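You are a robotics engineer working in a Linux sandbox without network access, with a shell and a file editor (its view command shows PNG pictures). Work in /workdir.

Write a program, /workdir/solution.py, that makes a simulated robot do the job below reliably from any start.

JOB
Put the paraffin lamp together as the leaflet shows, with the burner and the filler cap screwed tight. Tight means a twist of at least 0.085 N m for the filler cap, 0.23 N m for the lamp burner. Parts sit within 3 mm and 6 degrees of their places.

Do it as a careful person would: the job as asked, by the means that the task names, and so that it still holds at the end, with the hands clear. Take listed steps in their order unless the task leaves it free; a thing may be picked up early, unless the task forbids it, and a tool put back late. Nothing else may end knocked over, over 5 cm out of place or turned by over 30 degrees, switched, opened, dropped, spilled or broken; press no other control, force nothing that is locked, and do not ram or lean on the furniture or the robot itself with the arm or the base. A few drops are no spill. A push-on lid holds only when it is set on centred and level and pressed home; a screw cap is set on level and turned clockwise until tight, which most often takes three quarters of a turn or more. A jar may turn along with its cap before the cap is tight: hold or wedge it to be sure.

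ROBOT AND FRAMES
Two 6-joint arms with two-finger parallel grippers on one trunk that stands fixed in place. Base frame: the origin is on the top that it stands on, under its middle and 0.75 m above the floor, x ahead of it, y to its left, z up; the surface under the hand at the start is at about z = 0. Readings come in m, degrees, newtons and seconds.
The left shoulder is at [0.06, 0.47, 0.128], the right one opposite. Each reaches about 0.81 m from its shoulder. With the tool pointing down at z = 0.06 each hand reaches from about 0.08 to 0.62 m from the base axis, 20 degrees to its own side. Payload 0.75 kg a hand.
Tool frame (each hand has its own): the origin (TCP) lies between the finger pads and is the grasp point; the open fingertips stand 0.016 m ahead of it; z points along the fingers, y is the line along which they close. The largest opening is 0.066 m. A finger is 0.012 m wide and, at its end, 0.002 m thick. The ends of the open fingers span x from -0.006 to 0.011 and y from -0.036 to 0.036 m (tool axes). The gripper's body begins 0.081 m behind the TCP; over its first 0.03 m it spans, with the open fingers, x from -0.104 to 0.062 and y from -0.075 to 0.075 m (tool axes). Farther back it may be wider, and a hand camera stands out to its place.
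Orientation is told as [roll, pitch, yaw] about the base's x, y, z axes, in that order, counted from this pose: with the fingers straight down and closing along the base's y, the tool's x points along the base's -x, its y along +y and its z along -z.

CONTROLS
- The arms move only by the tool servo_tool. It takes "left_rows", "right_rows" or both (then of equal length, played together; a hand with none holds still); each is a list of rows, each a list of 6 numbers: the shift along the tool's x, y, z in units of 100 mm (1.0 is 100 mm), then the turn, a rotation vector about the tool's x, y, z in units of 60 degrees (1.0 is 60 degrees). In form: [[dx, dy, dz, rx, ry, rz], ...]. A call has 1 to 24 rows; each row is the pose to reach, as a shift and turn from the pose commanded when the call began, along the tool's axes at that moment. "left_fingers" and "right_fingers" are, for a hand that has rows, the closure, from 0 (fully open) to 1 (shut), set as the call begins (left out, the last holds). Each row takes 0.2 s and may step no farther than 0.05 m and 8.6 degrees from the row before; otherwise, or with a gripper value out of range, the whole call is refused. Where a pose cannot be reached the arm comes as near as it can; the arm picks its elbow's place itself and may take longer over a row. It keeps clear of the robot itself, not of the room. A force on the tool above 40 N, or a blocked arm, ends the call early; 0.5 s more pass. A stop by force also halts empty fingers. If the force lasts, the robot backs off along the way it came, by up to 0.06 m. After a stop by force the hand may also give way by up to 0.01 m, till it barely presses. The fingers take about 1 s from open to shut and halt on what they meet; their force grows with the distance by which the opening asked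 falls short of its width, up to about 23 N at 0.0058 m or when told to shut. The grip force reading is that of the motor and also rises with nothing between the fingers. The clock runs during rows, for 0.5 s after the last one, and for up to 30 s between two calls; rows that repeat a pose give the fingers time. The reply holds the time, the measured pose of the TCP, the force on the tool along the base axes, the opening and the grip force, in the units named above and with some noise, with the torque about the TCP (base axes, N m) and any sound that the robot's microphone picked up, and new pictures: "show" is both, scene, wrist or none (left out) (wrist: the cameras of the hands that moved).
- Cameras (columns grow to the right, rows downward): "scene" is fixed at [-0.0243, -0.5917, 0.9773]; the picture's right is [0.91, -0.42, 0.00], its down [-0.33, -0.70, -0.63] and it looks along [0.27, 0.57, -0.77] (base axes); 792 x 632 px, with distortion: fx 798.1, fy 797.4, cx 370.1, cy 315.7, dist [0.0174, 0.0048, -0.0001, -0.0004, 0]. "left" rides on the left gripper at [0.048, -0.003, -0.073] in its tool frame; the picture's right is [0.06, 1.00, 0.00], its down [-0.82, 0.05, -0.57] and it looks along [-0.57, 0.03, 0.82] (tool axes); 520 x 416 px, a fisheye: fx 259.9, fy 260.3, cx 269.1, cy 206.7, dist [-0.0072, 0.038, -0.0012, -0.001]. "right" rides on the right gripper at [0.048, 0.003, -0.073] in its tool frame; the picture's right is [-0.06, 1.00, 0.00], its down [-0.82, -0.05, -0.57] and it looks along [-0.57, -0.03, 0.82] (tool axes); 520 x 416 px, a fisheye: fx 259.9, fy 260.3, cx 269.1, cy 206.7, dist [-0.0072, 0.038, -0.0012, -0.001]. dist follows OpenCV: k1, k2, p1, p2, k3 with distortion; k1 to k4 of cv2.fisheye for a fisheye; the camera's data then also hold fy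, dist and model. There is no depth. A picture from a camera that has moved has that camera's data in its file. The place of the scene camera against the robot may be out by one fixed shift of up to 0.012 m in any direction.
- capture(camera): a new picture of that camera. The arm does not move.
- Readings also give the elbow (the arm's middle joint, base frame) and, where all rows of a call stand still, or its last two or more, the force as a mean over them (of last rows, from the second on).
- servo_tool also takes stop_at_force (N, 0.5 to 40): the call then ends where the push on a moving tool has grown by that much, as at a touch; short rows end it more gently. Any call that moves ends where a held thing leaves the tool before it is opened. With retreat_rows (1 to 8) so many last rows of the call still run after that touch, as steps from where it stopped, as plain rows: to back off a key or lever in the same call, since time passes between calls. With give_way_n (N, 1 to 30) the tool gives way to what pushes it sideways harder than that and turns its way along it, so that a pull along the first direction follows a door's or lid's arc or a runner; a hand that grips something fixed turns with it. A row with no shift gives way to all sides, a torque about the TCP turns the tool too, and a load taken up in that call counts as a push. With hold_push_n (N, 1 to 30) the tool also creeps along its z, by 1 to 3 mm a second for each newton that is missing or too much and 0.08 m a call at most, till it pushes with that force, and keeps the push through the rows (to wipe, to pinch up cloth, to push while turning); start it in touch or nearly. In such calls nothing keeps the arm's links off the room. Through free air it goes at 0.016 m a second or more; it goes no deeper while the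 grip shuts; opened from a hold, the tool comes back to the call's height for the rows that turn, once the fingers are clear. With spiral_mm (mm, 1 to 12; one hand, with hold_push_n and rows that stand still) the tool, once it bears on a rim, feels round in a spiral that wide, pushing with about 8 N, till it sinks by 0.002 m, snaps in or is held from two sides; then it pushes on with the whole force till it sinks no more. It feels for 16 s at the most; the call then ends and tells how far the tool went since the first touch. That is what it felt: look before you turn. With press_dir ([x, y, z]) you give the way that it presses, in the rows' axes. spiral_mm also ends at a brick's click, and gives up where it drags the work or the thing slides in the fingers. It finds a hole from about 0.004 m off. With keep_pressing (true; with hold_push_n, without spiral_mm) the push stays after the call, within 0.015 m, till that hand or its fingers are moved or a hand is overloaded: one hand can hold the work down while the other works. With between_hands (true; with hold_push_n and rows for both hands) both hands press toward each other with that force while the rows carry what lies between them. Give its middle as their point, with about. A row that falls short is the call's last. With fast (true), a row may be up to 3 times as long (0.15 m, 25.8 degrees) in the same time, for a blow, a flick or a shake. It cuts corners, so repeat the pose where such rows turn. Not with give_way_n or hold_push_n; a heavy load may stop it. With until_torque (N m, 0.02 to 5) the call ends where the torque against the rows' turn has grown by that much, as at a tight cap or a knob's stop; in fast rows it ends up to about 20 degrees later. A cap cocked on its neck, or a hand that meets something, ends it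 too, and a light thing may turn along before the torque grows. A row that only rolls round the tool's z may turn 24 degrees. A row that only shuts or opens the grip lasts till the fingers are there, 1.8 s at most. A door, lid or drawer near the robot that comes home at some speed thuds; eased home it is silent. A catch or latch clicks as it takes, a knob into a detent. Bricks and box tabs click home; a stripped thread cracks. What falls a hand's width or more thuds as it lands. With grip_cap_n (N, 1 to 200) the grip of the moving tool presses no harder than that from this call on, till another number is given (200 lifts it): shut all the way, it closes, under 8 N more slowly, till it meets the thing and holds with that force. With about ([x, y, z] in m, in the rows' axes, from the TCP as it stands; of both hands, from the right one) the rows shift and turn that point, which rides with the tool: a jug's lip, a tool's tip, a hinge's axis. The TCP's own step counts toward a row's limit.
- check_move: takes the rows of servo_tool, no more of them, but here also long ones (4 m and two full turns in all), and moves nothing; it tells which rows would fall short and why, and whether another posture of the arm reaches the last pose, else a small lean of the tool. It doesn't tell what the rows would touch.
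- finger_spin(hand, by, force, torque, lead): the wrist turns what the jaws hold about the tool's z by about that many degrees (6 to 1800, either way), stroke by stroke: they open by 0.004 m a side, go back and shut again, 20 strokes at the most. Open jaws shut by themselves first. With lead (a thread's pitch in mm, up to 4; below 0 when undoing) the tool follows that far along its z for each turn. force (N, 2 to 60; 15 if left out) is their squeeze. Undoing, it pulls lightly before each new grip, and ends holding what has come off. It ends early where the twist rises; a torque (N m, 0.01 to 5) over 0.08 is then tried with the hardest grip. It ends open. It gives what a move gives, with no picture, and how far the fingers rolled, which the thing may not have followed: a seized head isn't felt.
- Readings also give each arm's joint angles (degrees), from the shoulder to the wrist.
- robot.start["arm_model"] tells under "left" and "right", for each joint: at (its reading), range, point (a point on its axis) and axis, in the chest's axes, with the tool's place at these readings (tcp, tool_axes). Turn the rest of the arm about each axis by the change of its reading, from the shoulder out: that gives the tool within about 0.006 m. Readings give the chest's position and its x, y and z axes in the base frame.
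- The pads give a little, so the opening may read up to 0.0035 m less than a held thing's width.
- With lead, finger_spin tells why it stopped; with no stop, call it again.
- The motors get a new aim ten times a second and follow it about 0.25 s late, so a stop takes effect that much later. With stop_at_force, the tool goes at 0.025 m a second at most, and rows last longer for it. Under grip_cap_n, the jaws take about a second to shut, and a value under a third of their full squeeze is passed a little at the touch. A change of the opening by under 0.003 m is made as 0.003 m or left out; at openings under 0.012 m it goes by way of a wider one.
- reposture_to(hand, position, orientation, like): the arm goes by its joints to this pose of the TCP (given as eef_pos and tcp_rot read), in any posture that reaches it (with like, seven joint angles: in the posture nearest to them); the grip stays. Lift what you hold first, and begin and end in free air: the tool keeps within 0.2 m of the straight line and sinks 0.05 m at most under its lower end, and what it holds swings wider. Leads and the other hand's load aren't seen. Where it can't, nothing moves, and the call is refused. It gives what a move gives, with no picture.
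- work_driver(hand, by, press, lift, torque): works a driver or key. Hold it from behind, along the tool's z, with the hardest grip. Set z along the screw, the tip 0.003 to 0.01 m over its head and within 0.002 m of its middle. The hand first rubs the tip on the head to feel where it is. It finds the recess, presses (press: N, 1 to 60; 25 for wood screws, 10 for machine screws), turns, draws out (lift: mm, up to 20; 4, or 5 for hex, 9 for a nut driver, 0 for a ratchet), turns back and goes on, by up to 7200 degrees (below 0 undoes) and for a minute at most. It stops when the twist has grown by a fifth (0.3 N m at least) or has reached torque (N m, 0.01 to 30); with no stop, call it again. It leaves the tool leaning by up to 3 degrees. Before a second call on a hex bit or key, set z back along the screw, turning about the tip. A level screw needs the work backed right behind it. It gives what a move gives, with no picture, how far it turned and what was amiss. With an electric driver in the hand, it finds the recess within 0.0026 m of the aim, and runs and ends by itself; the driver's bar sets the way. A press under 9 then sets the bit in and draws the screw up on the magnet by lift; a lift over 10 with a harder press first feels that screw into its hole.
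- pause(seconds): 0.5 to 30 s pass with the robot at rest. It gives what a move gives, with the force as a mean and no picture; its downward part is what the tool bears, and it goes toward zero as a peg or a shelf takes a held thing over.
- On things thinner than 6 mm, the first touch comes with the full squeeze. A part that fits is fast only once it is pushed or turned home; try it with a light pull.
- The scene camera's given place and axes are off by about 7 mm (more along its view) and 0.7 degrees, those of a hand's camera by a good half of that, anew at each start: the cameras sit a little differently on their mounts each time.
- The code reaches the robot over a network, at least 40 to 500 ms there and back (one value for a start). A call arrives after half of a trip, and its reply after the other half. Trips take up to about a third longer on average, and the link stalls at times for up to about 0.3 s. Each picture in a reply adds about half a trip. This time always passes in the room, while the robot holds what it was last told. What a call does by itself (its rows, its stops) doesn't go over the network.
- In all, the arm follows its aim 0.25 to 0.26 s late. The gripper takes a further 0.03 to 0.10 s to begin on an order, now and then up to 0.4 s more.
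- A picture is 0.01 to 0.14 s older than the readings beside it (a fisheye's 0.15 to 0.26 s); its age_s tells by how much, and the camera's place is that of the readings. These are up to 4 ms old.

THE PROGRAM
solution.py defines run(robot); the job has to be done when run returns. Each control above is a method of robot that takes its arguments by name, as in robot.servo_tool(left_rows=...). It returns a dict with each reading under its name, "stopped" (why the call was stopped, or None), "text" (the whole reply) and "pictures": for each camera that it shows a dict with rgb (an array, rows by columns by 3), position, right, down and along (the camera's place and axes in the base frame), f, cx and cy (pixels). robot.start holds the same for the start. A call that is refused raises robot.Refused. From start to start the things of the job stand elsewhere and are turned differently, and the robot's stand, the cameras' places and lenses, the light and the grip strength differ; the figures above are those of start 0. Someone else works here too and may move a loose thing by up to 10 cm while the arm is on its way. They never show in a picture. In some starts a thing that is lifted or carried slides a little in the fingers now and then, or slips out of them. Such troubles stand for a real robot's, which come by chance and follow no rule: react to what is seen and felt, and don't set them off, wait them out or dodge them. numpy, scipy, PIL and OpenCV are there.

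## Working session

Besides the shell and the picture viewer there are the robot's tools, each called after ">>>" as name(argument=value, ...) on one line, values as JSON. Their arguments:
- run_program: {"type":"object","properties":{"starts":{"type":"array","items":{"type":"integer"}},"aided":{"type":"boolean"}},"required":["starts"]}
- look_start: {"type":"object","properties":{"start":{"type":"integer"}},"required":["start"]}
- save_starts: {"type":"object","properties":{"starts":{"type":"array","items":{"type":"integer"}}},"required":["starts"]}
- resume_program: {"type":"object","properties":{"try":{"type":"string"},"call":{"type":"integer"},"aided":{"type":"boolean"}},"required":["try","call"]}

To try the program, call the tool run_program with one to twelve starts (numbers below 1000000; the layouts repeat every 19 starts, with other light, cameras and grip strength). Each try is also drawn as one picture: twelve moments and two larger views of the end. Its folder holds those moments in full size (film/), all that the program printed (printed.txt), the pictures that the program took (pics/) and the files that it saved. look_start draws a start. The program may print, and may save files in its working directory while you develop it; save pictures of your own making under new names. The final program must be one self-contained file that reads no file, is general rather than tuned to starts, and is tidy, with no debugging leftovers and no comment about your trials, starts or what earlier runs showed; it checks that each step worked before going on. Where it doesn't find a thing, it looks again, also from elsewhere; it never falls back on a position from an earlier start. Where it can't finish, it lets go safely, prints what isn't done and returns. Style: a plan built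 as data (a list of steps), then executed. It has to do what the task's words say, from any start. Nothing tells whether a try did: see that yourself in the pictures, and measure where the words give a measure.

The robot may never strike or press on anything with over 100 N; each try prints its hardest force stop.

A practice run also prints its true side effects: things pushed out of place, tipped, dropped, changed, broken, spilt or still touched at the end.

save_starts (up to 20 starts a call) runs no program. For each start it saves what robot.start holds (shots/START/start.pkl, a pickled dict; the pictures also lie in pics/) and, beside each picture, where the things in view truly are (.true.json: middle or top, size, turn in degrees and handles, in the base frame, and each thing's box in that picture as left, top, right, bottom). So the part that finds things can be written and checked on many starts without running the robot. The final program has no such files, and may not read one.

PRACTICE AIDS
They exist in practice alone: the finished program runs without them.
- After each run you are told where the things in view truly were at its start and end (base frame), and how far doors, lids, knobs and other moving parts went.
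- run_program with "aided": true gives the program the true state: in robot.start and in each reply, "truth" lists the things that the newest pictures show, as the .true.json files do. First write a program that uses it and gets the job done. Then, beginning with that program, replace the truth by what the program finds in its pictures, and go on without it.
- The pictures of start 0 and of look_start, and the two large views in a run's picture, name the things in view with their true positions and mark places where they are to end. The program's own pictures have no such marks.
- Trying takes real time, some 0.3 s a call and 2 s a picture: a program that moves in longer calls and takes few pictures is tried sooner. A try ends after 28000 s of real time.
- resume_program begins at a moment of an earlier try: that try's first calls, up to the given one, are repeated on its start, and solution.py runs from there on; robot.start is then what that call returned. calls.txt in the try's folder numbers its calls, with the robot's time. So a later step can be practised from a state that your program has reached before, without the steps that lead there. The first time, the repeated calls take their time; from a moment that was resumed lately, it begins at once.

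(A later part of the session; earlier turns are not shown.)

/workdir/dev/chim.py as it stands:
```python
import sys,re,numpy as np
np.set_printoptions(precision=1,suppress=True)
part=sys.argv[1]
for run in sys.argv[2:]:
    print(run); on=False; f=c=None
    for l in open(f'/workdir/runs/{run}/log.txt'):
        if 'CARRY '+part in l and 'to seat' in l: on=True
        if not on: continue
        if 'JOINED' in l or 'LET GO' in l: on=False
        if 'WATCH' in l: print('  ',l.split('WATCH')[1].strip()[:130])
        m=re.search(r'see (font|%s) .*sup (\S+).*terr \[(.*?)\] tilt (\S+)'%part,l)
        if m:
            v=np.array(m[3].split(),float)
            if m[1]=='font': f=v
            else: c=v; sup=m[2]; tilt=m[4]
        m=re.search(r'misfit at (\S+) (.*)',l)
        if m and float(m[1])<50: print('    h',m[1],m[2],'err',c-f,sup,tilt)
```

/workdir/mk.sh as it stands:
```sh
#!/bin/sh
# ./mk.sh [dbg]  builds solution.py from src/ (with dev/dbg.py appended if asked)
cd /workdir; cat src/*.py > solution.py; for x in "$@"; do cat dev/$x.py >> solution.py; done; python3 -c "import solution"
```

```bash
cd /workdir && export OMP_NUM_THREADS=1; ls -d runs/046_*; python3 dev/chim.py chimney $(cd runs; ls -d 046_* | head -4) | cut -c1-170 | head -70
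```

```text
runs/046_start236
runs/046_start239
runs/046_start246
runs/046_start248
runs/046_start251
runs/046_start253
runs/046_start255
runs/046_start256
046_start236
   (array([-179.7,   73.8,   44.2]), array([ 90. ,  -4. , 110.6, -41.9,  61.3,  83.2])) own [-33.4 -86.5 158.4]
    h 0 [ 4.8 50.   2.5] [ 4.3 -2.2] err [-2.6  0.3  2.3] 0.55 2/3
    h 20 [3.4 1.3 0.4] [-3.4  0.4] err [-1.   0.6  1.9] 0.57 1/1
    h 20 [0.8 0.2 0.3] [-0.2 -0.7] err [-1.3  0.6  1.7] 0.59 0/0
    h 9 [4.5 7.2 1. ] [-4.1  1.8] err [-1.9  0.6  1.7] 0.56 1/1
    h 0 [ 5.6 55.   1.7] [-5.4 -1.1] err [-2.6  0.7  2.5] 0.57 2/1
    h 20 [ 1.  -1.6  0.8] [0.1 1. ] err [-0.7  0.3  1.9] 0.60 1/1
    h 9 [ 0.6 -1.7  0.2] [ 0.6 -0.1] err [-1.1 -0.2  0.8] 0.58 0/0
    h 0 [ 0.9 -0.3  0.9] [-0.8  0.4] err [0.8 0.  1.2] 0.56 1/1
    h 0 [ 0.9 -0.3  0.9] [-0.8  0.4] err [0.8 0.  1.2] 0.56 1/1
    h 0 [ 0.5 -1.3  0.4] [-0.3 -0.3] err [ 0.4 -0.1  0.2] 0.57 1/0
    h 0 [ 0.5 -1.3  0.4] [-0.3 -0.3] err [ 0.4 -0.1  0.2] 0.57 1/0
046_start239
   (array([-103.7, -163.4,   42.3]), array([ 70.1,  -5.3, 113.1, -11.7,  32.7,  22.7])) own [-39.1  59.6 216.5]
    h 0 [ 0.8 56.4  1.1] [0.3 0.7] err [-0.4  1.7 -1.1] 0.51 1/0
    h 20 [1.6 0.2 0.8] [ 0.5 -1.5] err [-0.1  1.4  0.6] 0.57 1/2
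    h 9 [0.5 3.5 0.2] [0.5 0.1] err [-0.3  1.4  1.1] 0.59 0/1
    h 0 [0.3 0.  0.4] [0.1 0.3] err [-0.6  0.6  0.6] 0.57 0/1
    h 0 [0.3 0.  0.4] [0.1 0.3] err [-0.6  0.6  0.6] 0.57 0/1
    h 0 [ 0.1 -0.   0.2] [ 0.1 -0.1] err [-0.2  1.1  1.5] 0.60 0/0
    h 0 [ 0.1 -0.   0.2] [ 0.1 -0.1] err [-0.2  1.1  1.5] 0.60 0/0
046_start246
   (array([-209.6,  -82.4,   55.1]), array([ 95. ,  11.1,  90. , -45.1,  67.3,  85.5])) own [-28.7  77.  210.1]
    h 0 [ 2.6 55.7  0.7] [ 2.4 -0.9] err [-0.7 -1.1  2.1] 0.63 1/1
    h 20 [ 1.8 -1.5  0.2] [-0.   1.8] err [ 0.3 -0.4  1. ] 0.58 0/0
    h 9 [1.6 6.6 0.7] [ 1.  -1.2] err [0.6 0.1 1.2] 0.58 0/0
    h 0 [ 3.4 52.9  1.3] [ 1.4 -3.1] err [-1.2 -1.6  2.3] 0.64 1/0
    h 20 [ 0.5 -0.5  0.1] [0.5 0.1] err [-0.3 -0.3  1. ] 0.60 0/0
    h 9 [0.2 1.2 0.1] [ 0.  -0.2] err [ 0.2 -0.7  0.7] 0.59 0/0
    h 0 [ 0.5 -0.1  0.2] [-0.3 -0.4] err [-0.2 -0.4  1.4] 0.58 1/1
    h 0 [ 0.5 -0.1  0.2] [-0.3 -0.4] err [-0.2 -0.4  1.4] 0.58 1/1
    h 0 [0.5 0.  0.3] [-0.3 -0.4] err [0.2 0.3 1.5] 0.63 0/0
    h 0 [0.5 0.  0.3] [-0.3 -0.4] err [0.2 0.3 1.5] 0.63 0/0
046_start248
   (array([-118.8, -191.9,   49.9]), array([ 72.6, -10.3, 116.2, -16. ,  32.4,  23.4])) own [-65.7  34.4 214.4]
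    h 0 [ 3.  59.9  0.3] [3.  0.3] err [ 0.  -1.2  2.4] 0.60 0/0
    h 20 [ 1.1 -1.7  0.4] [-0.9 -0.7] err [ 0.  -0.6  0.8] 0.60 1/1
    h 9 [ 0.1 -0.8  0.2] [0.  0.1] err [-0.3 -0.4  0.7] 0.61 1/0
    h 0 [ 0.7 -0.   0.1] [-0.2 -0.6] err [-0.9 -0.7  1.5] 0.57 0/0
    h 0 [ 0.7 -0.   0.1] [-0.2 -0.6] err [-0.9 -0.7  1.5] 0.57 0/0
    h 0 [ 0.4 -0.3  0.4] [ 0.2 -0.4] err [-0.6 -0.7  1.2] 0.57 0/0
    h 0 [ 0.4 -0.3  0.4] [ 0.2 -0.4] err [-0.6 -0.7  1.2] 0.57 0/0
```

```bash
cd /workdir && ./mk.sh && wc solution.py && cat src/10_geom.py src/20_kin.py src/30_shapes.py src/35_robot_shapes.py src/37_part_shapes.py
```

```text
  2115  12870 102396 solution.py
"""Puts a paraffin lamp together with two arms.

The board, the font and the parts are found by fitting their shapes to pictures; the same fits keep track of
the errors of the arms and the cameras. Each step of PLAN is carried out while the other hand looks on, and is
checked before the next one begins.
"""

from collections import namedtuple
from contextlib import suppress
from functools import cache, cached_property
from itertools import pairwise, product

import cv2
import numpy as np
from scipy import ndimage as ndi
from scipy.spatial import ConvexHull
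from scipy.spatial.transform import Rotation

MM = 1e-3
DEG = np.pi / 180
EX, EY, EZ = np.eye(3)
DOWN = np.diag([-1.0, 1.0, -1.0])


# ---------------------------------------------------------------- geometry

def norm(v):
    return np.sqrt(np.square(v).sum(-1))


def unit(v):
    v = np.asarray(v, float)
    return v / (norm(v)[..., None] + 1e-12)


def wrap(a):
    return (a + np.pi) % (2 * np.pi) - np.pi


def grid(corner, cell, shape):
    return np.stack(np.meshgrid(*map(np.arange, shape), indexing="ij"), -1) * cell + corner


def rx(a):
    c, s = np.cos(a), np.sin(a)
    return np.array([[1, 0, 0], [0, c, -s], [0, s, c]])


def ry(a):
    c, s = np.cos(a), np.sin(a)
    return np.array([[c, 0, s], [0, 1, 0], [-s, 0, c]])


def rz(a):
    c, s = np.cos(a), np.sin(a)
    return np.array([[c, -s, 0], [s, c, 0], [0, 0, 1]])


def exp(v):
    return cv2.Rodrigues(np.array(v, float))[0]


def log(R):
    return Rotation.from_matrix(R).as_rotvec()


def swing(a, b):
    """The least rotation that turns direction a into direction b."""
    a, b = unit(a), unit(b)
    axis = np.cross(a, b)
    if norm(axis) < 1e-9:
        axis = np.cross(a, EX if abs(a[0]) < 0.9 else EY) * 1e-9
    return exp(unit(axis * 1e6) * np.arctan2(norm(axis), a @ b))


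def angle(a, b):
    return np.arccos(np.clip(unit(a) @ unit(b), -1, 1))


class Pose:
    """A rigid transform: position p and axes R."""

    def __init__(self, p=(0, 0, 0), R=None):
        self.p = np.array(p, float)
        self.R = np.eye(3) if R is None else np.array(R, float)

    def __mul__(self, other):
        return Pose(self.p + self.R @ other.p, self.R @ other.R)

    def __call__(self, points):
        return np.asarray(points, float) @ self.R.T + self.p

    @property
    def z(self):
        return self.R[:, 2]

    def inv(self):
        return Pose(-self.R.T @ self.p, self.R.T)

    def local(self, points):
        return (np.asarray(points, float) - self.p) @ self.R

    def shifted(self, d):
        return Pose(self.p + d, self.R)

    def nudged(self, d):
        """Shifted by d[:3] and turned about its origin by d[3:], in the outer axes."""
        return Pose(self.p + d[:3], exp(d[3:]) @ self.R)

    def to(self, other):
        return np.r_[other.p - self.p, log(other.R @ self.R.T)]


def aligned(pose, target):
    """The pose moved onto the target's origin and z axis, with the least turn."""
    return Pose(target.p, swing(pose.z, target.z) @ pose.R)


def backed(tool, way):
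    return tool.shifted(-tool.z * way)


def carried(J, lever):
    """Shifts and turns (the columns of J) as they move a point at the end of a lever."""
    return np.vstack([J[:3] + np.cross(J[3:].T, lever).T, J[3:]])


def tool_axes(heading, lean=0.0, spin=0.0):
    """Fingers leaning from straight down toward a heading, then rolled about themselves."""
    return rz(heading) @ ry(-lean) @ DOWN @ rz(spin)


# ---------------------------------------------------------------- arm kinematics

UPPER_ARM = np.array([0.05955, 0.0, 0.3])
FOREARM, HAND = 0.3, 0.1997
LOW = np.array([-170, -98, 28, -168, 14, -170]) * DEG
HIGH = np.array([170, 66, 172, 168, 122, 170]) * DEG


class Kinematics:
    """One arm as it is read, and as it truly stands once its errors are estimated.

    The state holds the errors: 6 joint offsets, the base's shift (3) and tilt (2), the stretch of the
    long links, and a shift (3) and turn (3) of the tool that hold only near the present posture.
    """

    SPREAD = np.r_[np.array([1.5, 0.8, 0.9, 3.5, 1.6, 3.5]) * DEG, 5 * MM, 5 * MM, 2 * MM, 0.35 * DEG, 0.35 * DEG,
                   2 * MM, [1 * MM] * 3, [0.2 * DEG] * 3]
    PASSING = slice(12, 18)

    def __init__(self, shoulder, signs):
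        self.shoulder, self.signs = shoulder, signs
        self.state, self.q = np.zeros(len(self.SPREAD)), np.zeros(6)

    def nudge(self, step):
        self.state = self.state + step

    def chain(self, q, e=np.zeros(len(SPREAD))):
        """The tool's pose, and a point on and the direction of each joint's axis."""
        q = q * self.signs
        A = rx(e[9]) @ ry(e[10]) @ rz(q[0])
        B = A @ ry(q[1])
        C = B @ ry(q[2])
        D = C @ rz(q[3])
        E = D @ ry(q[4])
        base = self.shoulder + e[6:9]
        elbow = base + B @ (UPPER_ARM + EZ * e[11])
        wrist = elbow + C[:, 2] * (FOREARM + e[11])
        axes = np.array([A[:, 2], B[:, 1], C[:, 1], D[:, 2], E[:, 1], E[:, 2]])
        return (Pose(wrist + E[:, 2] * HAND, E @ rz(q[5])),
                np.array([base, base, elbow, wrist, wrist, wrist]), axes * self.signs[:, None])

    def read(self, q):
        return self.chain(q)[0]

    def gravity(self, q):
        """Rough torque of the arm's weight on each joint."""
        tool, at, axes = self.chain(q)
        torque = np.zeros(6)
        for mass, centre, last in ((0.8, (at[1] + at[2]) / 2, 2), (0.75, (at[2] + at[3]) / 2, 3),
                                   (1.0, (at[3] + tool.p) / 2, 6)):
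            arm = centre - at[:last]
            torque[:last] += 9.81 * mass * (arm[:, 0] * axes[:last, 1] - arm[:, 1] * axes[:last, 0])
        return torque

    def true_chain(self, q):
        tool, at, axes = self.chain(q + self.state[:6], self.state)
        return tool.nudged(self.state[self.PASSING]), at, axes

    def tool(self, q):
        return self.true_chain(q)[0]

    @property
    def pose(self):
        return self.tool(self.q)

    def motion(self):
        """The tool's true pose, and how it shifts and turns with each error."""
        tool, at, axes = self.true_chain(self.q)
        J = np.zeros((6, len(self.state)))
        J[:3, :6], J[3:, :6] = np.cross(axes, tool.p - at).T, axes.T
        J[:3, 6:9] = np.eye(3)
        J[:3, 9:11], J[3:, 9:11] = np.cross([EX, EY], tool.p - at[0]).T, np.eye(3)[:, :2]
        J[:3, 11] = rz(self.q[0] * self.signs[0]) @ ry(self.q[1])[:, 2] + unit(at[3] - at[2])
        J[:, self.PASSING] = np.eye(6)
        return tool, {self: J}

    def solve_read(self, pose):
        """Joint readings at which the tool reads as this pose, or None."""
        w = pose.p - pose.z * HAND - self.shoulder
        reach, upper = np.hypot(w[0], w[1]), norm(UPPER_ARM)
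        c = (w @ w - upper ** 2 - FOREARM ** 2) / (2 * upper * FOREARM)
        if abs(c) >= 1:
            return None
        bend, crank = np.arccos(c), np.arctan2(UPPER_ARM[0], UPPER_ARM[2])
        q0 = np.arctan2(w[1], w[0])
        q1 = np.arctan2(reach, w[2]) - crank - np.arctan2(FOREARM * np.sin(bend), upper + FOREARM * c)
        M = (rz(q0) @ ry(q1 + bend + crank)).T @ pose.R
        return np.array([q0, q1, bend + crank, np.arctan2(M[1, 2], M[0, 2]), np.arccos(np.clip(M[2, 2], -1, 1)),
                         np.arctan2(M[2, 1], -M[2, 0])]) * self.signs

    def solve(self, pose, slack=0.0):
        """Joint readings that truly put the tool at this pose, or None beyond the limits."""
        q = self.solve_read(pose)
        for _ in range(4):
            if q is None:
                return None
            tool = self.tool(q)
            if norm(tool.p - pose.p) + 0.1 * np.abs(tool.R - pose.R).max() < 0.05 * MM:
                break
            q = self.solve_read(pose * tool.inv() * self.read(q))
        if q is None or np.any(q < LOW - slack) or np.any(q > HIGH + slack):
            return None
        return q


# ---------------------------------------------------------------- solids

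class Lathe:
    """A solid of revolution about z; its outline (r, z in mm) runs anticlockwise."""

    def __init__(self, tint, outline, at=(0, 0, 0)):
        self.tint, self.at = tint, np.array(at) * MM
        self.P = np.array(outline, float) * MM
        self.D = np.roll(self.P, -1, 0) - self.P
        self.N = unit(self.D[:, ::-1] * [1, -1])
        self.sharp = (self.N * np.roll(self.N, 1, 0)).sum(1) < np.cos(35 * DEG)
        (_, low), (radius, high) = self.P.min(0), self.P.max(0)
        self.middle, self.size = self.at + [0, 0, (low + high) / 2], np.hypot(radius, (high - low) / 2)
        self.table = None

    def moved(self, pose):
        return Lathe(self.tint, self.P / MM, pose(self.at) / MM)

    def hit(self, o, d):
        """How far each ray from o goes before it meets the surface."""
        o = o - self.at
        (r0, z0), (dr, dz) = self.P.T, self.D.T
        dz = np.where(np.abs(dz) < 1e-5, 1e-5, dz)
        e, f = r0 + dr / dz * (o[2] - z0), dr / dz * d[:, 2:]
        a = d[:, :1] ** 2 + d[:, 1:2] ** 2 - f * f + 1e-18
        b = o[0] * d[:, :1] + o[1] * d[:, 1:2] - e * f
        disc = b * b - a * (o[0] ** 2 + o[1] ** 2 - e * e)
        root = np.sqrt(np.maximum(disc, 0))
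        t = np.stack([-b - root, -b + root]) / a
        u = (o[2] + t * d[:, 2:] - z0) / dz
        return np.where((disc >= 0) & (u >= 0) & (u <= 1) & (t > 0), t, np.inf).min((0, 2))

    def edges(self, o, step):
        """Points and tangents of the creases and limbs that face an eye at o."""
        o = o - self.at
        rho = max(np.hypot(o[0], o[1]), 1e-9)
        where, turn, limb = [], [], []
        for i in np.flatnonzero(self.P[:, 0] > 0):
            (r, z), N = self.P[i], self.N[[i - 1, i]]
            n = int(max(2 * np.pi * r / step, 12))
            a = (np.arange(n) + 0.5) * 2 * np.pi / n
            front = N[:, :1] * (rho * np.cos(a) - r) + N[:, 1:] * (o[2] - z) > 0
            a = a[(front[0] != front[1]) | (self.sharp[i] & front[0])]
            where.append(np.full(len(a), float(i)))
            turn.append(a)
            limb.append(np.zeros(len(a), bool))
        for j in np.flatnonzero(self.N[:, 0] > 0.02):
            r, z = self.P[j]
            c = (r - self.N[j, 1] * (o[2] - z) / self.N[j, 0]) / rho
            if abs(c) < 1:
                n = int(max(1, norm(self.D[j]) / step + 0.5))
                where.append(np.tile(j + (np.arange(n) + 0.5) / n, 2))
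                turn.append(np.repeat([np.arccos(c), -np.arccos(c)], n))
                limb.append(np.ones(2 * n, bool))
        where, limb = np.concatenate(where), np.concatenate(limb)
        turn = np.concatenate(turn) + np.arctan2(o[1], o[0])
        i = where.astype(int)
        (r, z), along = (self.P[i] + (where - i)[:, None] * self.D[i]).T, unit(self.D[i])
        c, s = np.cos(turn), np.sin(turn)
        T = np.where(limb[:, None], np.c_[along[:, 0] * c, along[:, 0] * s, along[:, 1]], np.c_[-s, c, 0 * c])
        return np.c_[r * c, r * s, z] + self.at, T

    def surface(self, step):
        points = []
        for p, d in zip(self.P, self.D):
            n = int(norm(d) / step) + 1
            for r, z in p + d * np.arange(n)[:, None] / n:
                a = np.linspace(0, 2 * np.pi, int(2 * np.pi * r / step + 0.9), endpoint=False)
                points.append(np.c_[r * np.cos(a), r * np.sin(a), z + 0 * a])
        return np.vstack(points) + self.at

    def distance(self, X):
        """Signed distance of points from the surface."""
        if self.table is None:
            gap, inside = np.inf, False
            for p, d in zip(self.P, self.D):
                Q = grid([0, -40 * MM] - p, 0.5 * MM, (240, 500))
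                gap = np.minimum(gap, norm(Q - np.clip(Q @ d / (d @ d), 0, 1)[..., None] * d))
                crosses = (Q[..., 1] > 1e-7) != (Q[..., 1] > d[1] + 1e-7)
                inside = inside ^ (crosses & (Q[..., 1] * d[0] / (d[1] + 1e-12) > Q[..., 0]))
            self.table = np.float32(np.where(inside, -gap, gap))
        X = X - self.at
        cell = np.c_[np.hypot(X[:, 0], X[:, 1]), X[:, 2] + 40 * MM] / (0.5 * MM)
        within = np.clip(cell, 0, np.array(self.table.shape) - 1)
        return self.table[tuple(np.rint(within).astype(int).T)] + norm(cell - within) * 0.4 * MM


class Convex:
    """The convex hull of some corners (mm)."""

    def __init__(self, tint, corners):
        self.tint, self.corners = tint, np.array(corners, float) * MM
        self.hull = ConvexHull(self.corners)
        self.planes = np.unique(self.hull.equations.round(7), axis=0)
        self.middle = (self.corners.min(0) + self.corners.max(0)) / 2
        self.size = norm(self.corners - self.middle).max()

    def moved(self, pose):
        return Convex(self.tint, pose(self.corners) / MM)

    def hit(self, o, d):
        inside = 1.5 * MM * (self.tint == "robot") - (self.planes[:, :3] @ o + self.planes[:, 3])
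        rate = d @ self.planes[:, :3].T
        t = inside / np.where(np.abs(rate) < 1e-12, 1e-12, rate)
        enter = np.where(rate < 0, t, -np.inf).max(1)
        leave = np.where(rate < 0, np.inf, t).min(1)
        return np.where((enter < leave) & (enter > 0), enter, np.inf)

    def edges(self, o, step):
        """Points and tangents of the silhouette, clockwise as the eye sees it."""
        front = self.hull.equations @ np.r_[o, 1] > 0
        lines = []
        for face, k in zip(*np.nonzero(front[:, None] & ~front[self.hull.neighbors])):
            a, b = self.corners[np.delete(self.hull.simplices[face], k)]
            lines.append((a, b) if np.cross(a - o, b - o) @ (self.middle - o) > 0 else (b, a))
        return along_lines(lines, step)

    def surface(self, step):
        points = []
        for a, b, c in self.corners[self.hull.simplices]:
            n = int(max(norm(b - a), norm(c - a), norm(c - b)) / step) + 1
            points += [a + (b - a) * i / n + (c - a) * j / n for i in range(n + 1) for j in range(n + 1 - i)]
        points = np.vstack([self.corners, points])
        thinned = points[np.unique(np.rint(points / step), axis=0, return_index=True)[1]]
        return np.unique(np.vstack([self.corners, thinned]), axis=0)

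    def distance(self, X):
        return (X @ self.planes[:, :3].T + self.planes[:, 3]).max(1)


class Lines:
    """Straight edges that hide nothing."""

    def __init__(self, lines):
        self.tint, self.lines, self.middle, self.size = "robot", lines, np.mean(lines, (0, 1)), 0.05

    def hit(self, o, d):
        return np.inf

    def edges(self, o, step):
        return along_lines(self.lines, step)


def box(xs, ys, zs, tint="robot"):
    return Convex(tint, [(x, y, z) for x in xs for y in ys for z in zs])


def tube(tint, inner, outer, low, high, at=(0, 0, 0)):
    return Lathe(tint, [(inner, low), (outer, low), (outer, high), (inner, high)], at)


def along_lines(lines, step):
    X, T = [np.zeros((0, 3))], [np.zeros((0, 3))]
    for a, b in lines:
        n = int(norm(b - a) / step)
        X.append(np.linspace(a, b, n + 2)[1:-1])
        T.append(np.tile(unit(b - a), (n, 1)))
    return np.vstack(X), np.vstack(T)


# ---------------------------------------------------------------- the robot's shape

FINGER = [(-2, 0, 15.5), (7.4, 0, 15.5), (-2, 2.7, 15.5), (7.4, 2.7, 15.5), (-24, 6, -43), (20.5, 6, -43),
          (-24, 27, -43), (20, 27, -43)]
KNUCKLE = [(x, y, z) for x, z in ((-24, -43), (20.5, -43), (-30, -60), (30, -54), (-24, -82), (24, -82))
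           for y in (6, 28)]
FINGERS = [(side, Convex("robot", np.array(piece) * [1, side, 1])) for side in (-1, 1) for piece in (FINGER, KNUCKLE)]
FINGER_LINES = np.array([[(-2.1, 0.2, 15.5), (-25, 6.4, -50.3)], [(-2.1, 0.4, 16.9), (7.3, 0.4, 17.1)],
                         [(8.3, 2.2, 15.5), (16.7, 19.2, -25)], [(-16.9, 7.1, -55.7), (1.5, 2.1, -3.1)],
                         [(2, 2.3, -3.4), (10.2, 5.6, -42)]]) * MM
PADS = np.array([2.7, 0, 13]) * MM
WIDEST = 66.1 * MM
PALM = [box((-36, 34), (-75, 75), (-122, -81)), box((-106, -36), (-25, 25), (-140, -81)),
        box((30, 64), (-16, 16), (-108, -79)), box((-36, 36), (-36, 36), (-225, -122))]
LINKS = [box((-30, 30), (-40, 40), (-35, 300)), box((-30, 80), (-45, 45), (0, 335)),
         Convex("robot", [(x, side * y, z) for x, y in ((105, 45), (45, 105), (-45, 105), (-205, 65))
                          for side in (-1, 1) for z in (-128, -105)]), box((-65, 65), (-65, 65), (-105, 25))]
# The robot refuses to bring a hand into this space around an arm's base.
KEEP_OUT = Lathe("robot", [(0, 0), (118, 0), (118, 78), (104, 92), (60, 92), (60, 150), (0, 150)])
POST = [box((-50, 50), (-50, 50), (0, 85)),
        Convex("robot", [(x + back, y, z) for x in (-20, 20) for y in (-20, 20) for back, z in ((0, 85), (-150, 600))])]
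HEAD = box((-260, -40), (-110, 110), (500, 1000))


def finger_solids(tool, opening):
    return [(solid, tool * Pose([0, side * opening / 2, 0])) for side, solid in FINGERS]


def link_solids(tool, at, axes):
    """Palm, forearm, upper arm and base, from the joints' points and axes."""
    y, fore, upper = axes[1], unit(at[3] - at[2]), unit(at[2] - at[1])
    upper = exp(y * -np.arctan2(UPPER_ARM[0], UPPER_ARM[2])) @ upper
    poses = [Pose(at[2], np.c_[np.cross(y, fore), y, fore]), Pose(at[1], np.c_[np.cross(y, upper), y, upper]),
             Pose(at[0]), Pose(at[0])]
    return [(solid, tool) for solid in PALM] + list(zip(LINKS, poses))


# ---------------------------------------------------------------- the shapes of the job's things

BOARD_TOP = 12 * MM
BOARD = [Convex("green", [(i * x, j * y, z) for i in (-1, 1) for j in (-1, 1)
                          for x, y, z in ((149.6, 369, 0), (150.2, 371, 10.2), (144, 365, 12))])]
HOLDER = [tube("wood", 6.5, 12.5, 12, 24, at=(-81, -250, 0))]
LEAFLET = [Convex("white", [(x + back, y, z) for x, z in ((-94, 5), (57, 268))
                            for y in (-214, 214) for back in (0, 3)]),
           box((-96, 96), (-214, 214), (0, 4), "white")]
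FONT = [Lathe("blue", [(0, 43), (16.7, 43), (34.6, 46.6), (55.3, 56.3), (65.4, 66.5), (70.2, 79.2), (71.1, 97),
                       (66.4, 108), (0, 108)]),
        Lathe("dark", [(0, 0), (63, 0), (63, 4.5), (44, 13), (25.4, 22.4), (16.7, 27.5), (16.7, 43), (0, 43)]),
        tube("brass", 17.4, 20.6, 108, 116), tube("brass", 6.4, 10.8, 108, 165),
        tube("brass", 4, 7.7, 108, 120.4, at=(52, 0, 0))]
CAP = [Lathe("brass", [(0, 11.3), (8.5, 11.3), (8.5, 0), (12.4, 0), (12.4, 13.2), (11.8, 14), (0, 14)])]
WICK = [tube("white", 11.8, 14.7, 20, 53.1), tube("brass", 12.3, 15, 0, 20)]
BURNER = [Lathe("brass", [(16.1, 13), (17.8, 9.4), (22.3, 9.4), (22.3, 0), (25.3, 0), (25.3, 31), (34, 31), (34, 34),
                          (28.9, 34), (28.9, 50.1), (26.1, 50.1), (26.1, 34.5), (16.1, 34.5)])]
SPREADER = [Lathe("brass", [(0, 0), (4.5, 0), (5.7, 2.3), (5.7, 20.3), (12, 20.3), (12, 32.2), (10.6, 35.4),
                            (0, 35.4)])]
RING = [Lathe("brass", [(60.6, 16.3), (71, 16.3), (71, 28.4), (68.7, 28.4), (68.7, 18.5), (60.6, 18.5)]),
        tube("brass", 30, 34.4, 0, 11.3),
        *(Convex("brass", np.array([(x, y, z + up) for x, z in ((34, 6), (61, 15)) for y in (-2.5, 2.5)
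                                    for up in (0, 3)]) @ rz(turn * DEG).T) for turn in (30, 150, 270))]
CHIMNEY = [Lathe("glass", [(23.3, 0), (25.1, 0), (25.7, 23), (28.7, 35.5), (29.1, 45), (28.9, 54), (24.9, 66),
                           (20.1, 80.5), (19.9, 136), (17.8, 136), (18, 80), (26.8, 54), (26.8, 35), (23.3, 23)])]
SHADE = [Lathe("white", [(63.3, 0), (65.8, 0), (66.1, 13.5), (63.7, 28.4), (56.7, 44.1), (45.8, 55.7), (36.2, 61.4),
                         (29.8, 64.1), (29.8, 80), (26.6, 80), (26.6, 61.8), (42, 54), (54.5, 42), (61, 27)])]
```

```bash
cd /workdir && cat src/40_view.py src/45_belief.py
```

```text
# ---------------------------------------------------------------- bodies and pictures

class Body:
    """Some solids; the state is their pose on a parent: an arm, another body, or the room (None)."""

    def __init__(self, name, solids, state=None, parent=None):
        self.name, self.solids, self.state, self.parent = name, solids, state, parent
        self.round = all(isinstance(solid, Lathe) for solid in solids[:1])

    @property
    def points(self):
        return np.vstack([cloud(solid) for solid in self.solids])

    @property
    def probes(self):
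        """A few points of the surface, and their tints."""
        tints = np.concatenate([[solid.tint] * len(cloud(solid)) for solid in self.solids])
        some = np.random.default_rng(0).choice(len(tints), 90)
        return self.points[some], tints[some]

    @property
    def middle(self):
        return EZ * self.points[:, 2].max() / 2

    def at(self, pose):
        return Body(self.name, self.solids, pose)

    def nudge(self, step):
        self.state = self.state and self.state.nudged(step)

    @property
    def pose(self):
        return self.parent.pose * self.state if self.parent else self.state

    def motion(self):
        """The pose, and how it shifts and turns with each state on which it depends."""
        outer, links = self.parent.motion() if self.parent else (Pose(), {})
        pose = outer * self.state
        links = {item: carried(J, pose.p - outer.p) for item, J in links.items()}
        return pose, {**links, self: np.kron(np.eye(2), outer.R)}


def placed(bodies):
    return [(solid, pose) for body in bodies for pose in [body.pose] for solid in body.solids]


@cache
def cloud(solid):
    return solid.surface(np.clip(solid.size / 9, 4 * MM, 14 * MM))


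def gaps(X, solids):
    """How far each point is from the nearest of some placed solids."""
    return np.min([np.ones(len(X))] + [solid.distance(pose.local(X)) for solid, pose in solids], 0)


def camera_pose(picture):
    u, _, v = np.linalg.svd(np.array([picture["right"], picture["down"], picture["along"]]).T)
    return Pose(picture["position"], u @ v)


def sample(image, uv):
    """Bilinear values of an image at pixels (rows, columns, 2)."""
    return cv2.remap(image, uv.astype(np.float32), None, cv2.INTER_LINEAR, borderMode=cv2.BORDER_REPLICATE)


def blur(image, width):
    return cv2.GaussianBlur(image, (0, 0), width)


class View:
    """A picture with its lens, its camera, and the robot's solids that screen parts of it."""

    TONES = np.float32([[0.25, 0.25, 0.25], [-1, 1, 0], [0, -0.7, 0.7]])
    TURNS, FINE = 8, 128

    def __init__(self, picture, camera):
        self.camera, self.riders = camera, []
        self.f = np.array([picture["f"], picture.get("fy", picture["f"])])
        self.c = np.array([picture["cx"], picture["cy"]])
        self.k = np.r_[picture.get("dist", []), np.zeros(5)]
        self.fisheye = picture.get("model") == "fisheye"
        self.rgb = blur(np.float32(picture["rgb"]), 0.8) + 12
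        self.size = np.array(self.rgb.shape[1::-1])
        self.slopes = [np.int16(cv2.Sobel(self.rgb, -1, x, 1 - x, scale=self.FINE / 8)) for x in (1, 0)]
        self.fields = {}

    def screen(self, solids):
        back = self.camera.pose.inv()
        self.riders = [(solid, back * pose) for solid, pose in solids]

    @property
    def screens(self):
        camera = self.camera.pose
        return [(solid, camera * pose) for solid, pose in self.riders]

    def freeze(self):
        self.camera = Body("camera", [], self.camera.pose)

    def pixels(self, Y):
        """Where points given in the camera's axes appear."""
        k = self.k
        if self.fisheye:
            r = np.hypot(Y[..., 0], Y[..., 1]) + 1e-12
            t = np.minimum(np.arctan2(r, Y[..., 2]), 1.6)
            u = t * t
            gain = t * (1 + u * (k[0] + u * (k[1] + u * (k[2] + u * k[3])))) / r
            return Y[..., :2] * gain[..., None] * self.f + self.c
        x, y = (Y[..., i] / np.maximum(Y[..., 2], 1e-3) for i in (0, 1))
        u = np.minimum(x * x + y * y, 2)
        gain = 1 + u * (k[0] + u * (k[1] + u * k[4]))
        return np.stack([x * gain + 2 * k[2] * x * y + k[3] * (u + 2 * x * x),
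                         y * gain + k[2] * (u + 2 * y * y) + 2 * k[3] * x * y], -1) * self.f + self.c

    def project(self, X):
        return self.pixels(self.camera.pose.local(X))

    def rays(self, uv):
        d, k = (np.asarray(uv, float) - self.c) / self.f, self.k
        r = norm(d) + 1e-12
        t = np.linspace(0, 1.5, 400)
        if self.fisheye:
            t = np.interp(r, t * np.polyval([k[3], k[2], k[1], k[0], 1], t * t), t)
        else:
            t = np.arctan(np.interp(r, t * np.polyval([k[4], k[1], k[0], 1], t * t), t))
        return np.concatenate([d * (np.sin(t) / r)[..., None], np.cos(t)[..., None]], -1) @ self.camera.pose.R.T

    def covers(self, uv, rim=3):
        inside = np.all((uv > rim) & (uv < self.size - 1 - rim), -1)
        return inside & (norm((uv - self.c) / self.f) < 1.08)

    def index(self, X):
        """The numbers of the pixels on which these points appear; 0 outside the picture."""
        uv = self.project(X)
        return np.int32((np.rint(uv) @ [1, self.size[0]]) * self.covers(uv))

    def depth(self, rays, solids):
        """How far each ray from the camera goes before it meets one of these placed solids."""
        eye, far = self.camera.pose.p, np.full(len(rays), np.inf)
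        for solid, pose in solids:
            to = pose(solid.middle) - eye
            near = np.flatnonzero(rays @ to > np.sqrt(max(to @ to - (solid.size + 3 * MM) ** 2, 0)) - 0.05 * solid.size)
            if len(near):
                far[near] = np.minimum(far[near], solid.hit(pose.local(eye), rays[near] @ pose.R))
        return far

    def mask(self, solids):
        """The pixels that these placed solids cover."""
        uv = grid((1, 1), 3, (self.size + 2) // 3)
        hit = np.isfinite(self.depth(self.rays(uv).reshape(-1, 3), solids)).reshape(uv.shape[:2]).T
        return hit.repeat(3, 0).repeat(3, 1)[:self.size[1], :self.size[0]]

    def sees(self, X, solids):
        """Which points are in the picture and hidden neither by the robot nor by these solids."""
        seen = self.covers(self.project(X))
        to = X[seen] - self.camera.pose.p
        seen[seen] = self.depth(unit(to), self.screens + solids) > norm(to) - 1.5 * MM
        return seen

    def field(self, green, level):
        """For each pixel and direction of a normal, how much edge lies within about 2 ** level pixels."""
        if (green, level) not in self.fields:
            if level:
                wide = cv2.dilate(self.field(green, level - 1), np.ones((3, 3)))
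                self.fields[green, level] = cv2.pyrDown(wide)
            else:
                gx, gy = (cv2.transform(g / blur(self.rgb, 2), self.TONES / self.FINE) for g in self.slopes)
                self.fields[green, level] = np.dstack([ridges(gx, gy, green, turn * np.pi / self.TURNS)
                                                       for turn in range(self.TURNS * (1 + green))])
        return self.fields[green, level]


def ridges(gx, gy, green, turn):
    """How clear an edge with its normal turned this way is at each pixel, from the slopes of the tones."""
    c, s = float(np.cos(turn)), float(np.sin(turn))
    across, along = contrast(gx * c + gy * s, green), contrast(gy * c - gx * s, False)
    edge = np.maximum(across - along * (0.3 if green else 0.8), 0)
    edge = np.maximum(edge - blur(edge, 3) - 0.002, 0)
    return np.uint8(255 * edge / (edge + 0.015))


def contrast(change, green):
    """The size of a change of tones; for a green thing, only that of leaving green."""
    return np.maximum(-change[..., 1], 0) if green else np.sqrt(np.einsum("...i,...i", change, change))


class Outline:
    """The edges of a body that one view can see."""

    def __init__(self, view, body, others, gap=3.0):
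        self.view, self.body = view, body
        self.green = body.solids[0].tint == "green"
        self.faint = 0.004 if body.solids[0].tint == "glass" else 0.01
        pose = body.pose
        eye = pose.local(view.camera.pose.p)
        self.scale = view.f[0] / max(norm(eye - body.solids[0].middle), 0.05)
        self.gap = max(gap, body.solids[0].size * self.scale / 70)
        X, T = (np.vstack(a) for a in zip(*(solid.edges(eye, self.gap / self.scale) for solid in body.solids)))
        shortening = norm(np.cross(T, unit(X - eye)))
        kept = np.diff(np.floor(np.cumsum(shortening)), prepend=0) > 0
        kept[kept] = view.sees(pose(X[kept]), placed([body] + [other for other in others if other is not body]))
        self.X, self.T = X[kept], T[kept]

    def locate(self, belief):
        """Project the edges, and tell how their pixels move with the belief's states."""
        (pose, moves), (camera, turns) = self.body.motion(), self.view.camera.motion()
        X = pose(self.X)
        self.uv = self.view.pixels(camera.local(X))
        slope = (self.view.pixels(camera.local(X[:, None] + np.eye(3) * 1e-5)) - self.uv[:, None]) * 1e5
        self.along = unit(np.einsum("ni,nij->nj", self.T @ pose.R.T, slope))
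        self.normal = self.along[:, ::-1] * [1, -1]
        slope = slope.transpose(0, 2, 1)
        shift = belief.stacked(moves) - carried(belief.stacked(turns), pose.p - camera.p)
        return np.concatenate([slope, np.cross((X - pose.p)[:, None], slope)], 2) @ shift

    def merit(self, uv, level):
        """How much edge lies under the points, for each set of their pixels."""
        field = self.view.field(self.green, level)
        turn = np.rint(np.arctan2(self.normal[:, 1], self.normal[:, 0]) * View.TURNS / np.pi).astype(int)
        u, v = np.clip(np.rint(uv / 2 ** level), 0, np.array(field.shape[1::-1]) - 1).astype(int).T
        return field[v, u, turn[:, None] % field.shape[2]].sum(0) / 255

    def nearest(self, sigma):
        """For each point, the offset of the likeliest edge along its normal, and its weight."""
        view, steps = self.view, np.arange(-10, 10.1) / 2
        uv = self.uv[:, None] + self.normal[:, None] * steps[:, None]
        level = sample(view.rgb, uv).mean(1, keepdims=True) * View.FINE
        gx, gy = (sample(g, uv) / level @ View.TONES.T for g in view.slopes)
        across, along = (contrast(gx * d[:, :1, None] + gy * d[:, 1:, None], green)
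                         for d, green in ((self.normal, self.green), (self.along, False)))
        a, b, c = across[:, :-2], across[:, 1:-1], across[:, 2:]
        clear = np.clip(b - along[:, 1:-1] * (0.4 if self.green else 1.2) - self.faint / 2, 0, None)
        merit = ((b >= a) & (b > c)) * np.sqrt(clear) * np.exp(-(steps[1:-1] / sigma) ** 2 / 4.5)
        at = np.arange(len(b)), merit.argmax(1)
        offset = steps[1:-1][at[1]] + 0.25 * (a - c)[at] / np.minimum((a - 2 * b + c)[at], -1e-9)
        return offset, (merit[at] > 0) * np.minimum(clear[at] / (3 * self.faint), 1) / (1 + (offset / sigma) ** 2) ** 2


# ---------------------------------------------------------------- estimating poses

def spread(shift, turn, about=(0, 0, 0)):
    """Covariance of a pose that may shift (mm) and turn (degrees) about a point (from its origin)."""
    root = carried(np.diag(np.r_[np.ones(3) * shift * MM, np.ones(3) * turn * DEG]), -np.array(about, float))
    return root @ root.T


class Belief:
    """The joint uncertainty of some states, kept up to date with pictures (an iterated Kalman filter)."""

    def __init__(self):
        self.slots, self.P = {}, np.zeros((0, 0))
        self.random = np.random.default_rng(0)

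    def reset(self, item, covariance):
        if item not in self.slots:
            self.slots[item] = slice(len(self.P), len(self.P) + len(covariance))
            self.P = np.pad(self.P, (0, len(covariance)))
        slot = self.slots[item]
        self.P[slot], self.P[:, slot] = 0, 0
        self.P[slot, slot] = covariance

    def loosen(self, item, covariance):
        self.P[self.slots[item], self.slots[item]] += covariance

    def doubt(self, arm, times):
        """Allow for so many times the usual errors that hold only near one posture."""
        at = np.r_[self.slots[arm]][arm.PASSING]
        self.P[at, at] += (times * arm.SPREAD[arm.PASSING]) ** 2

    def fade(self, arm, keep):
        """Forget a share of the errors that hold only near one posture."""
        at = np.r_[self.slots[arm]][arm.PASSING]
        self.P[at] *= keep
        self.P[:, at] *= keep
        self.P[at, at] += (1 - keep ** 2) * arm.SPREAD[arm.PASSING] ** 2
        arm.state[arm.PASSING] *= keep

    def stacked(self, links):
        J = np.zeros((6, len(self.P)))
        for item, block in links.items():
            if item in self.slots:
                J[:, self.slots[item]] = block
        return J

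    def move(self, step):
        for item, slot in self.slots.items():
            item.nudge(step[slot])

    def search(self, outlines, root):
        """The likeliest of the states within the uncertainty, by particles that move to ever sharper edges."""
        flows = [outline.locate(self) @ root for outline in outlines]
        normal = np.vstack([np.einsum("ni,nij->nj", o.normal, flow) for o, flow in zip(outlines, flows)])
        _, size, ways = np.linalg.svd(normal / np.sqrt(len(normal)), full_matrices=False)
        size, ways = size[size > 0.5], ways[size > 0.5]
        if not len(size):
            return np.zeros(len(root))
        flows = [flow @ ways.T for flow in flows]
        z, top = self.random.normal(0, 1.3, (500, len(size))), int(np.clip(np.log2(size[0] / 2.5), 0, 3))
        z[0] = 0
        for level in np.repeat(np.arange(top, -1, -1), 4):
            merit = sum(o.merit(o.uv + (flow @ z.T).transpose(2, 0, 1), level) for o, flow in zip(outlines, flows))
            best = z[np.argsort(np.square(z).sum(1) / 2 - 120 * merit / len(normal))[:24]]
            jump = np.minimum(0.8, 1.5 * 2 ** level / size) * self.random.uniform(0.1, 1, (240, 1))
            z = np.vstack([best, np.repeat(best, 10, 0) + jump * self.random.normal(size=jump.shape)])
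        return best[0] @ ways

    def fit(self, views, body, others=(), least=0.3):
        """Move the states till the body's edges lie on those of the pictures.

        Returns the share of its edges that were found, or None if too few are in sight; under the
        share `least`, nothing changes. `length` is then how many pixels of edge were looked for.
        """
        def outlines(gap):
            found = [Outline(view, body, others, gap) for view in views]
            return [outline for outline in found if len(outline.X) * outline.gap > 25]

        before = {item: item.state for item in self.slots}
        root = np.linalg.cholesky(self.P + 1e-13 * np.eye(len(self.P)))
        lines, support = outlines(4.0), None
        if lines:
            z = self.search(lines, root)
            self.move(root @ z)
            lines = outlines(2.5)
        for sigma in (2.5, 1.8, 1.3, 1.0, 0.9, 0.9) if lines else ():
            H, pull, found = np.eye(len(z)), -z, []
            for line in lines:
                flow = line.locate(self)
                A = np.einsum("ni,nij->nj", line.normal, flow) @ root
                offset, weight = line.nearest(sigma)
                found.append(weight.sum() * line.gap)
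                noise = 0.4 ** 2 + (0.2 * MM * line.scale) ** 2
                weight = weight * min(line.gap / 12, 25 / (weight.sum() + 1)) / noise
                H, pull = H + A.T @ (A * weight[:, None]), pull + A.T @ (weight * offset)
            step = np.linalg.solve(H, pull)
            self.move(root @ step)
            self.length = sum(len(line.X) * line.gap for line in lines)
            z, support = z + step, sum(found) / self.length
        if support is not None and support >= least:
            self.P = root @ np.linalg.solve(H, root.T)
        else:
            for item, state in before.items():
                item.state = state
        return support
```

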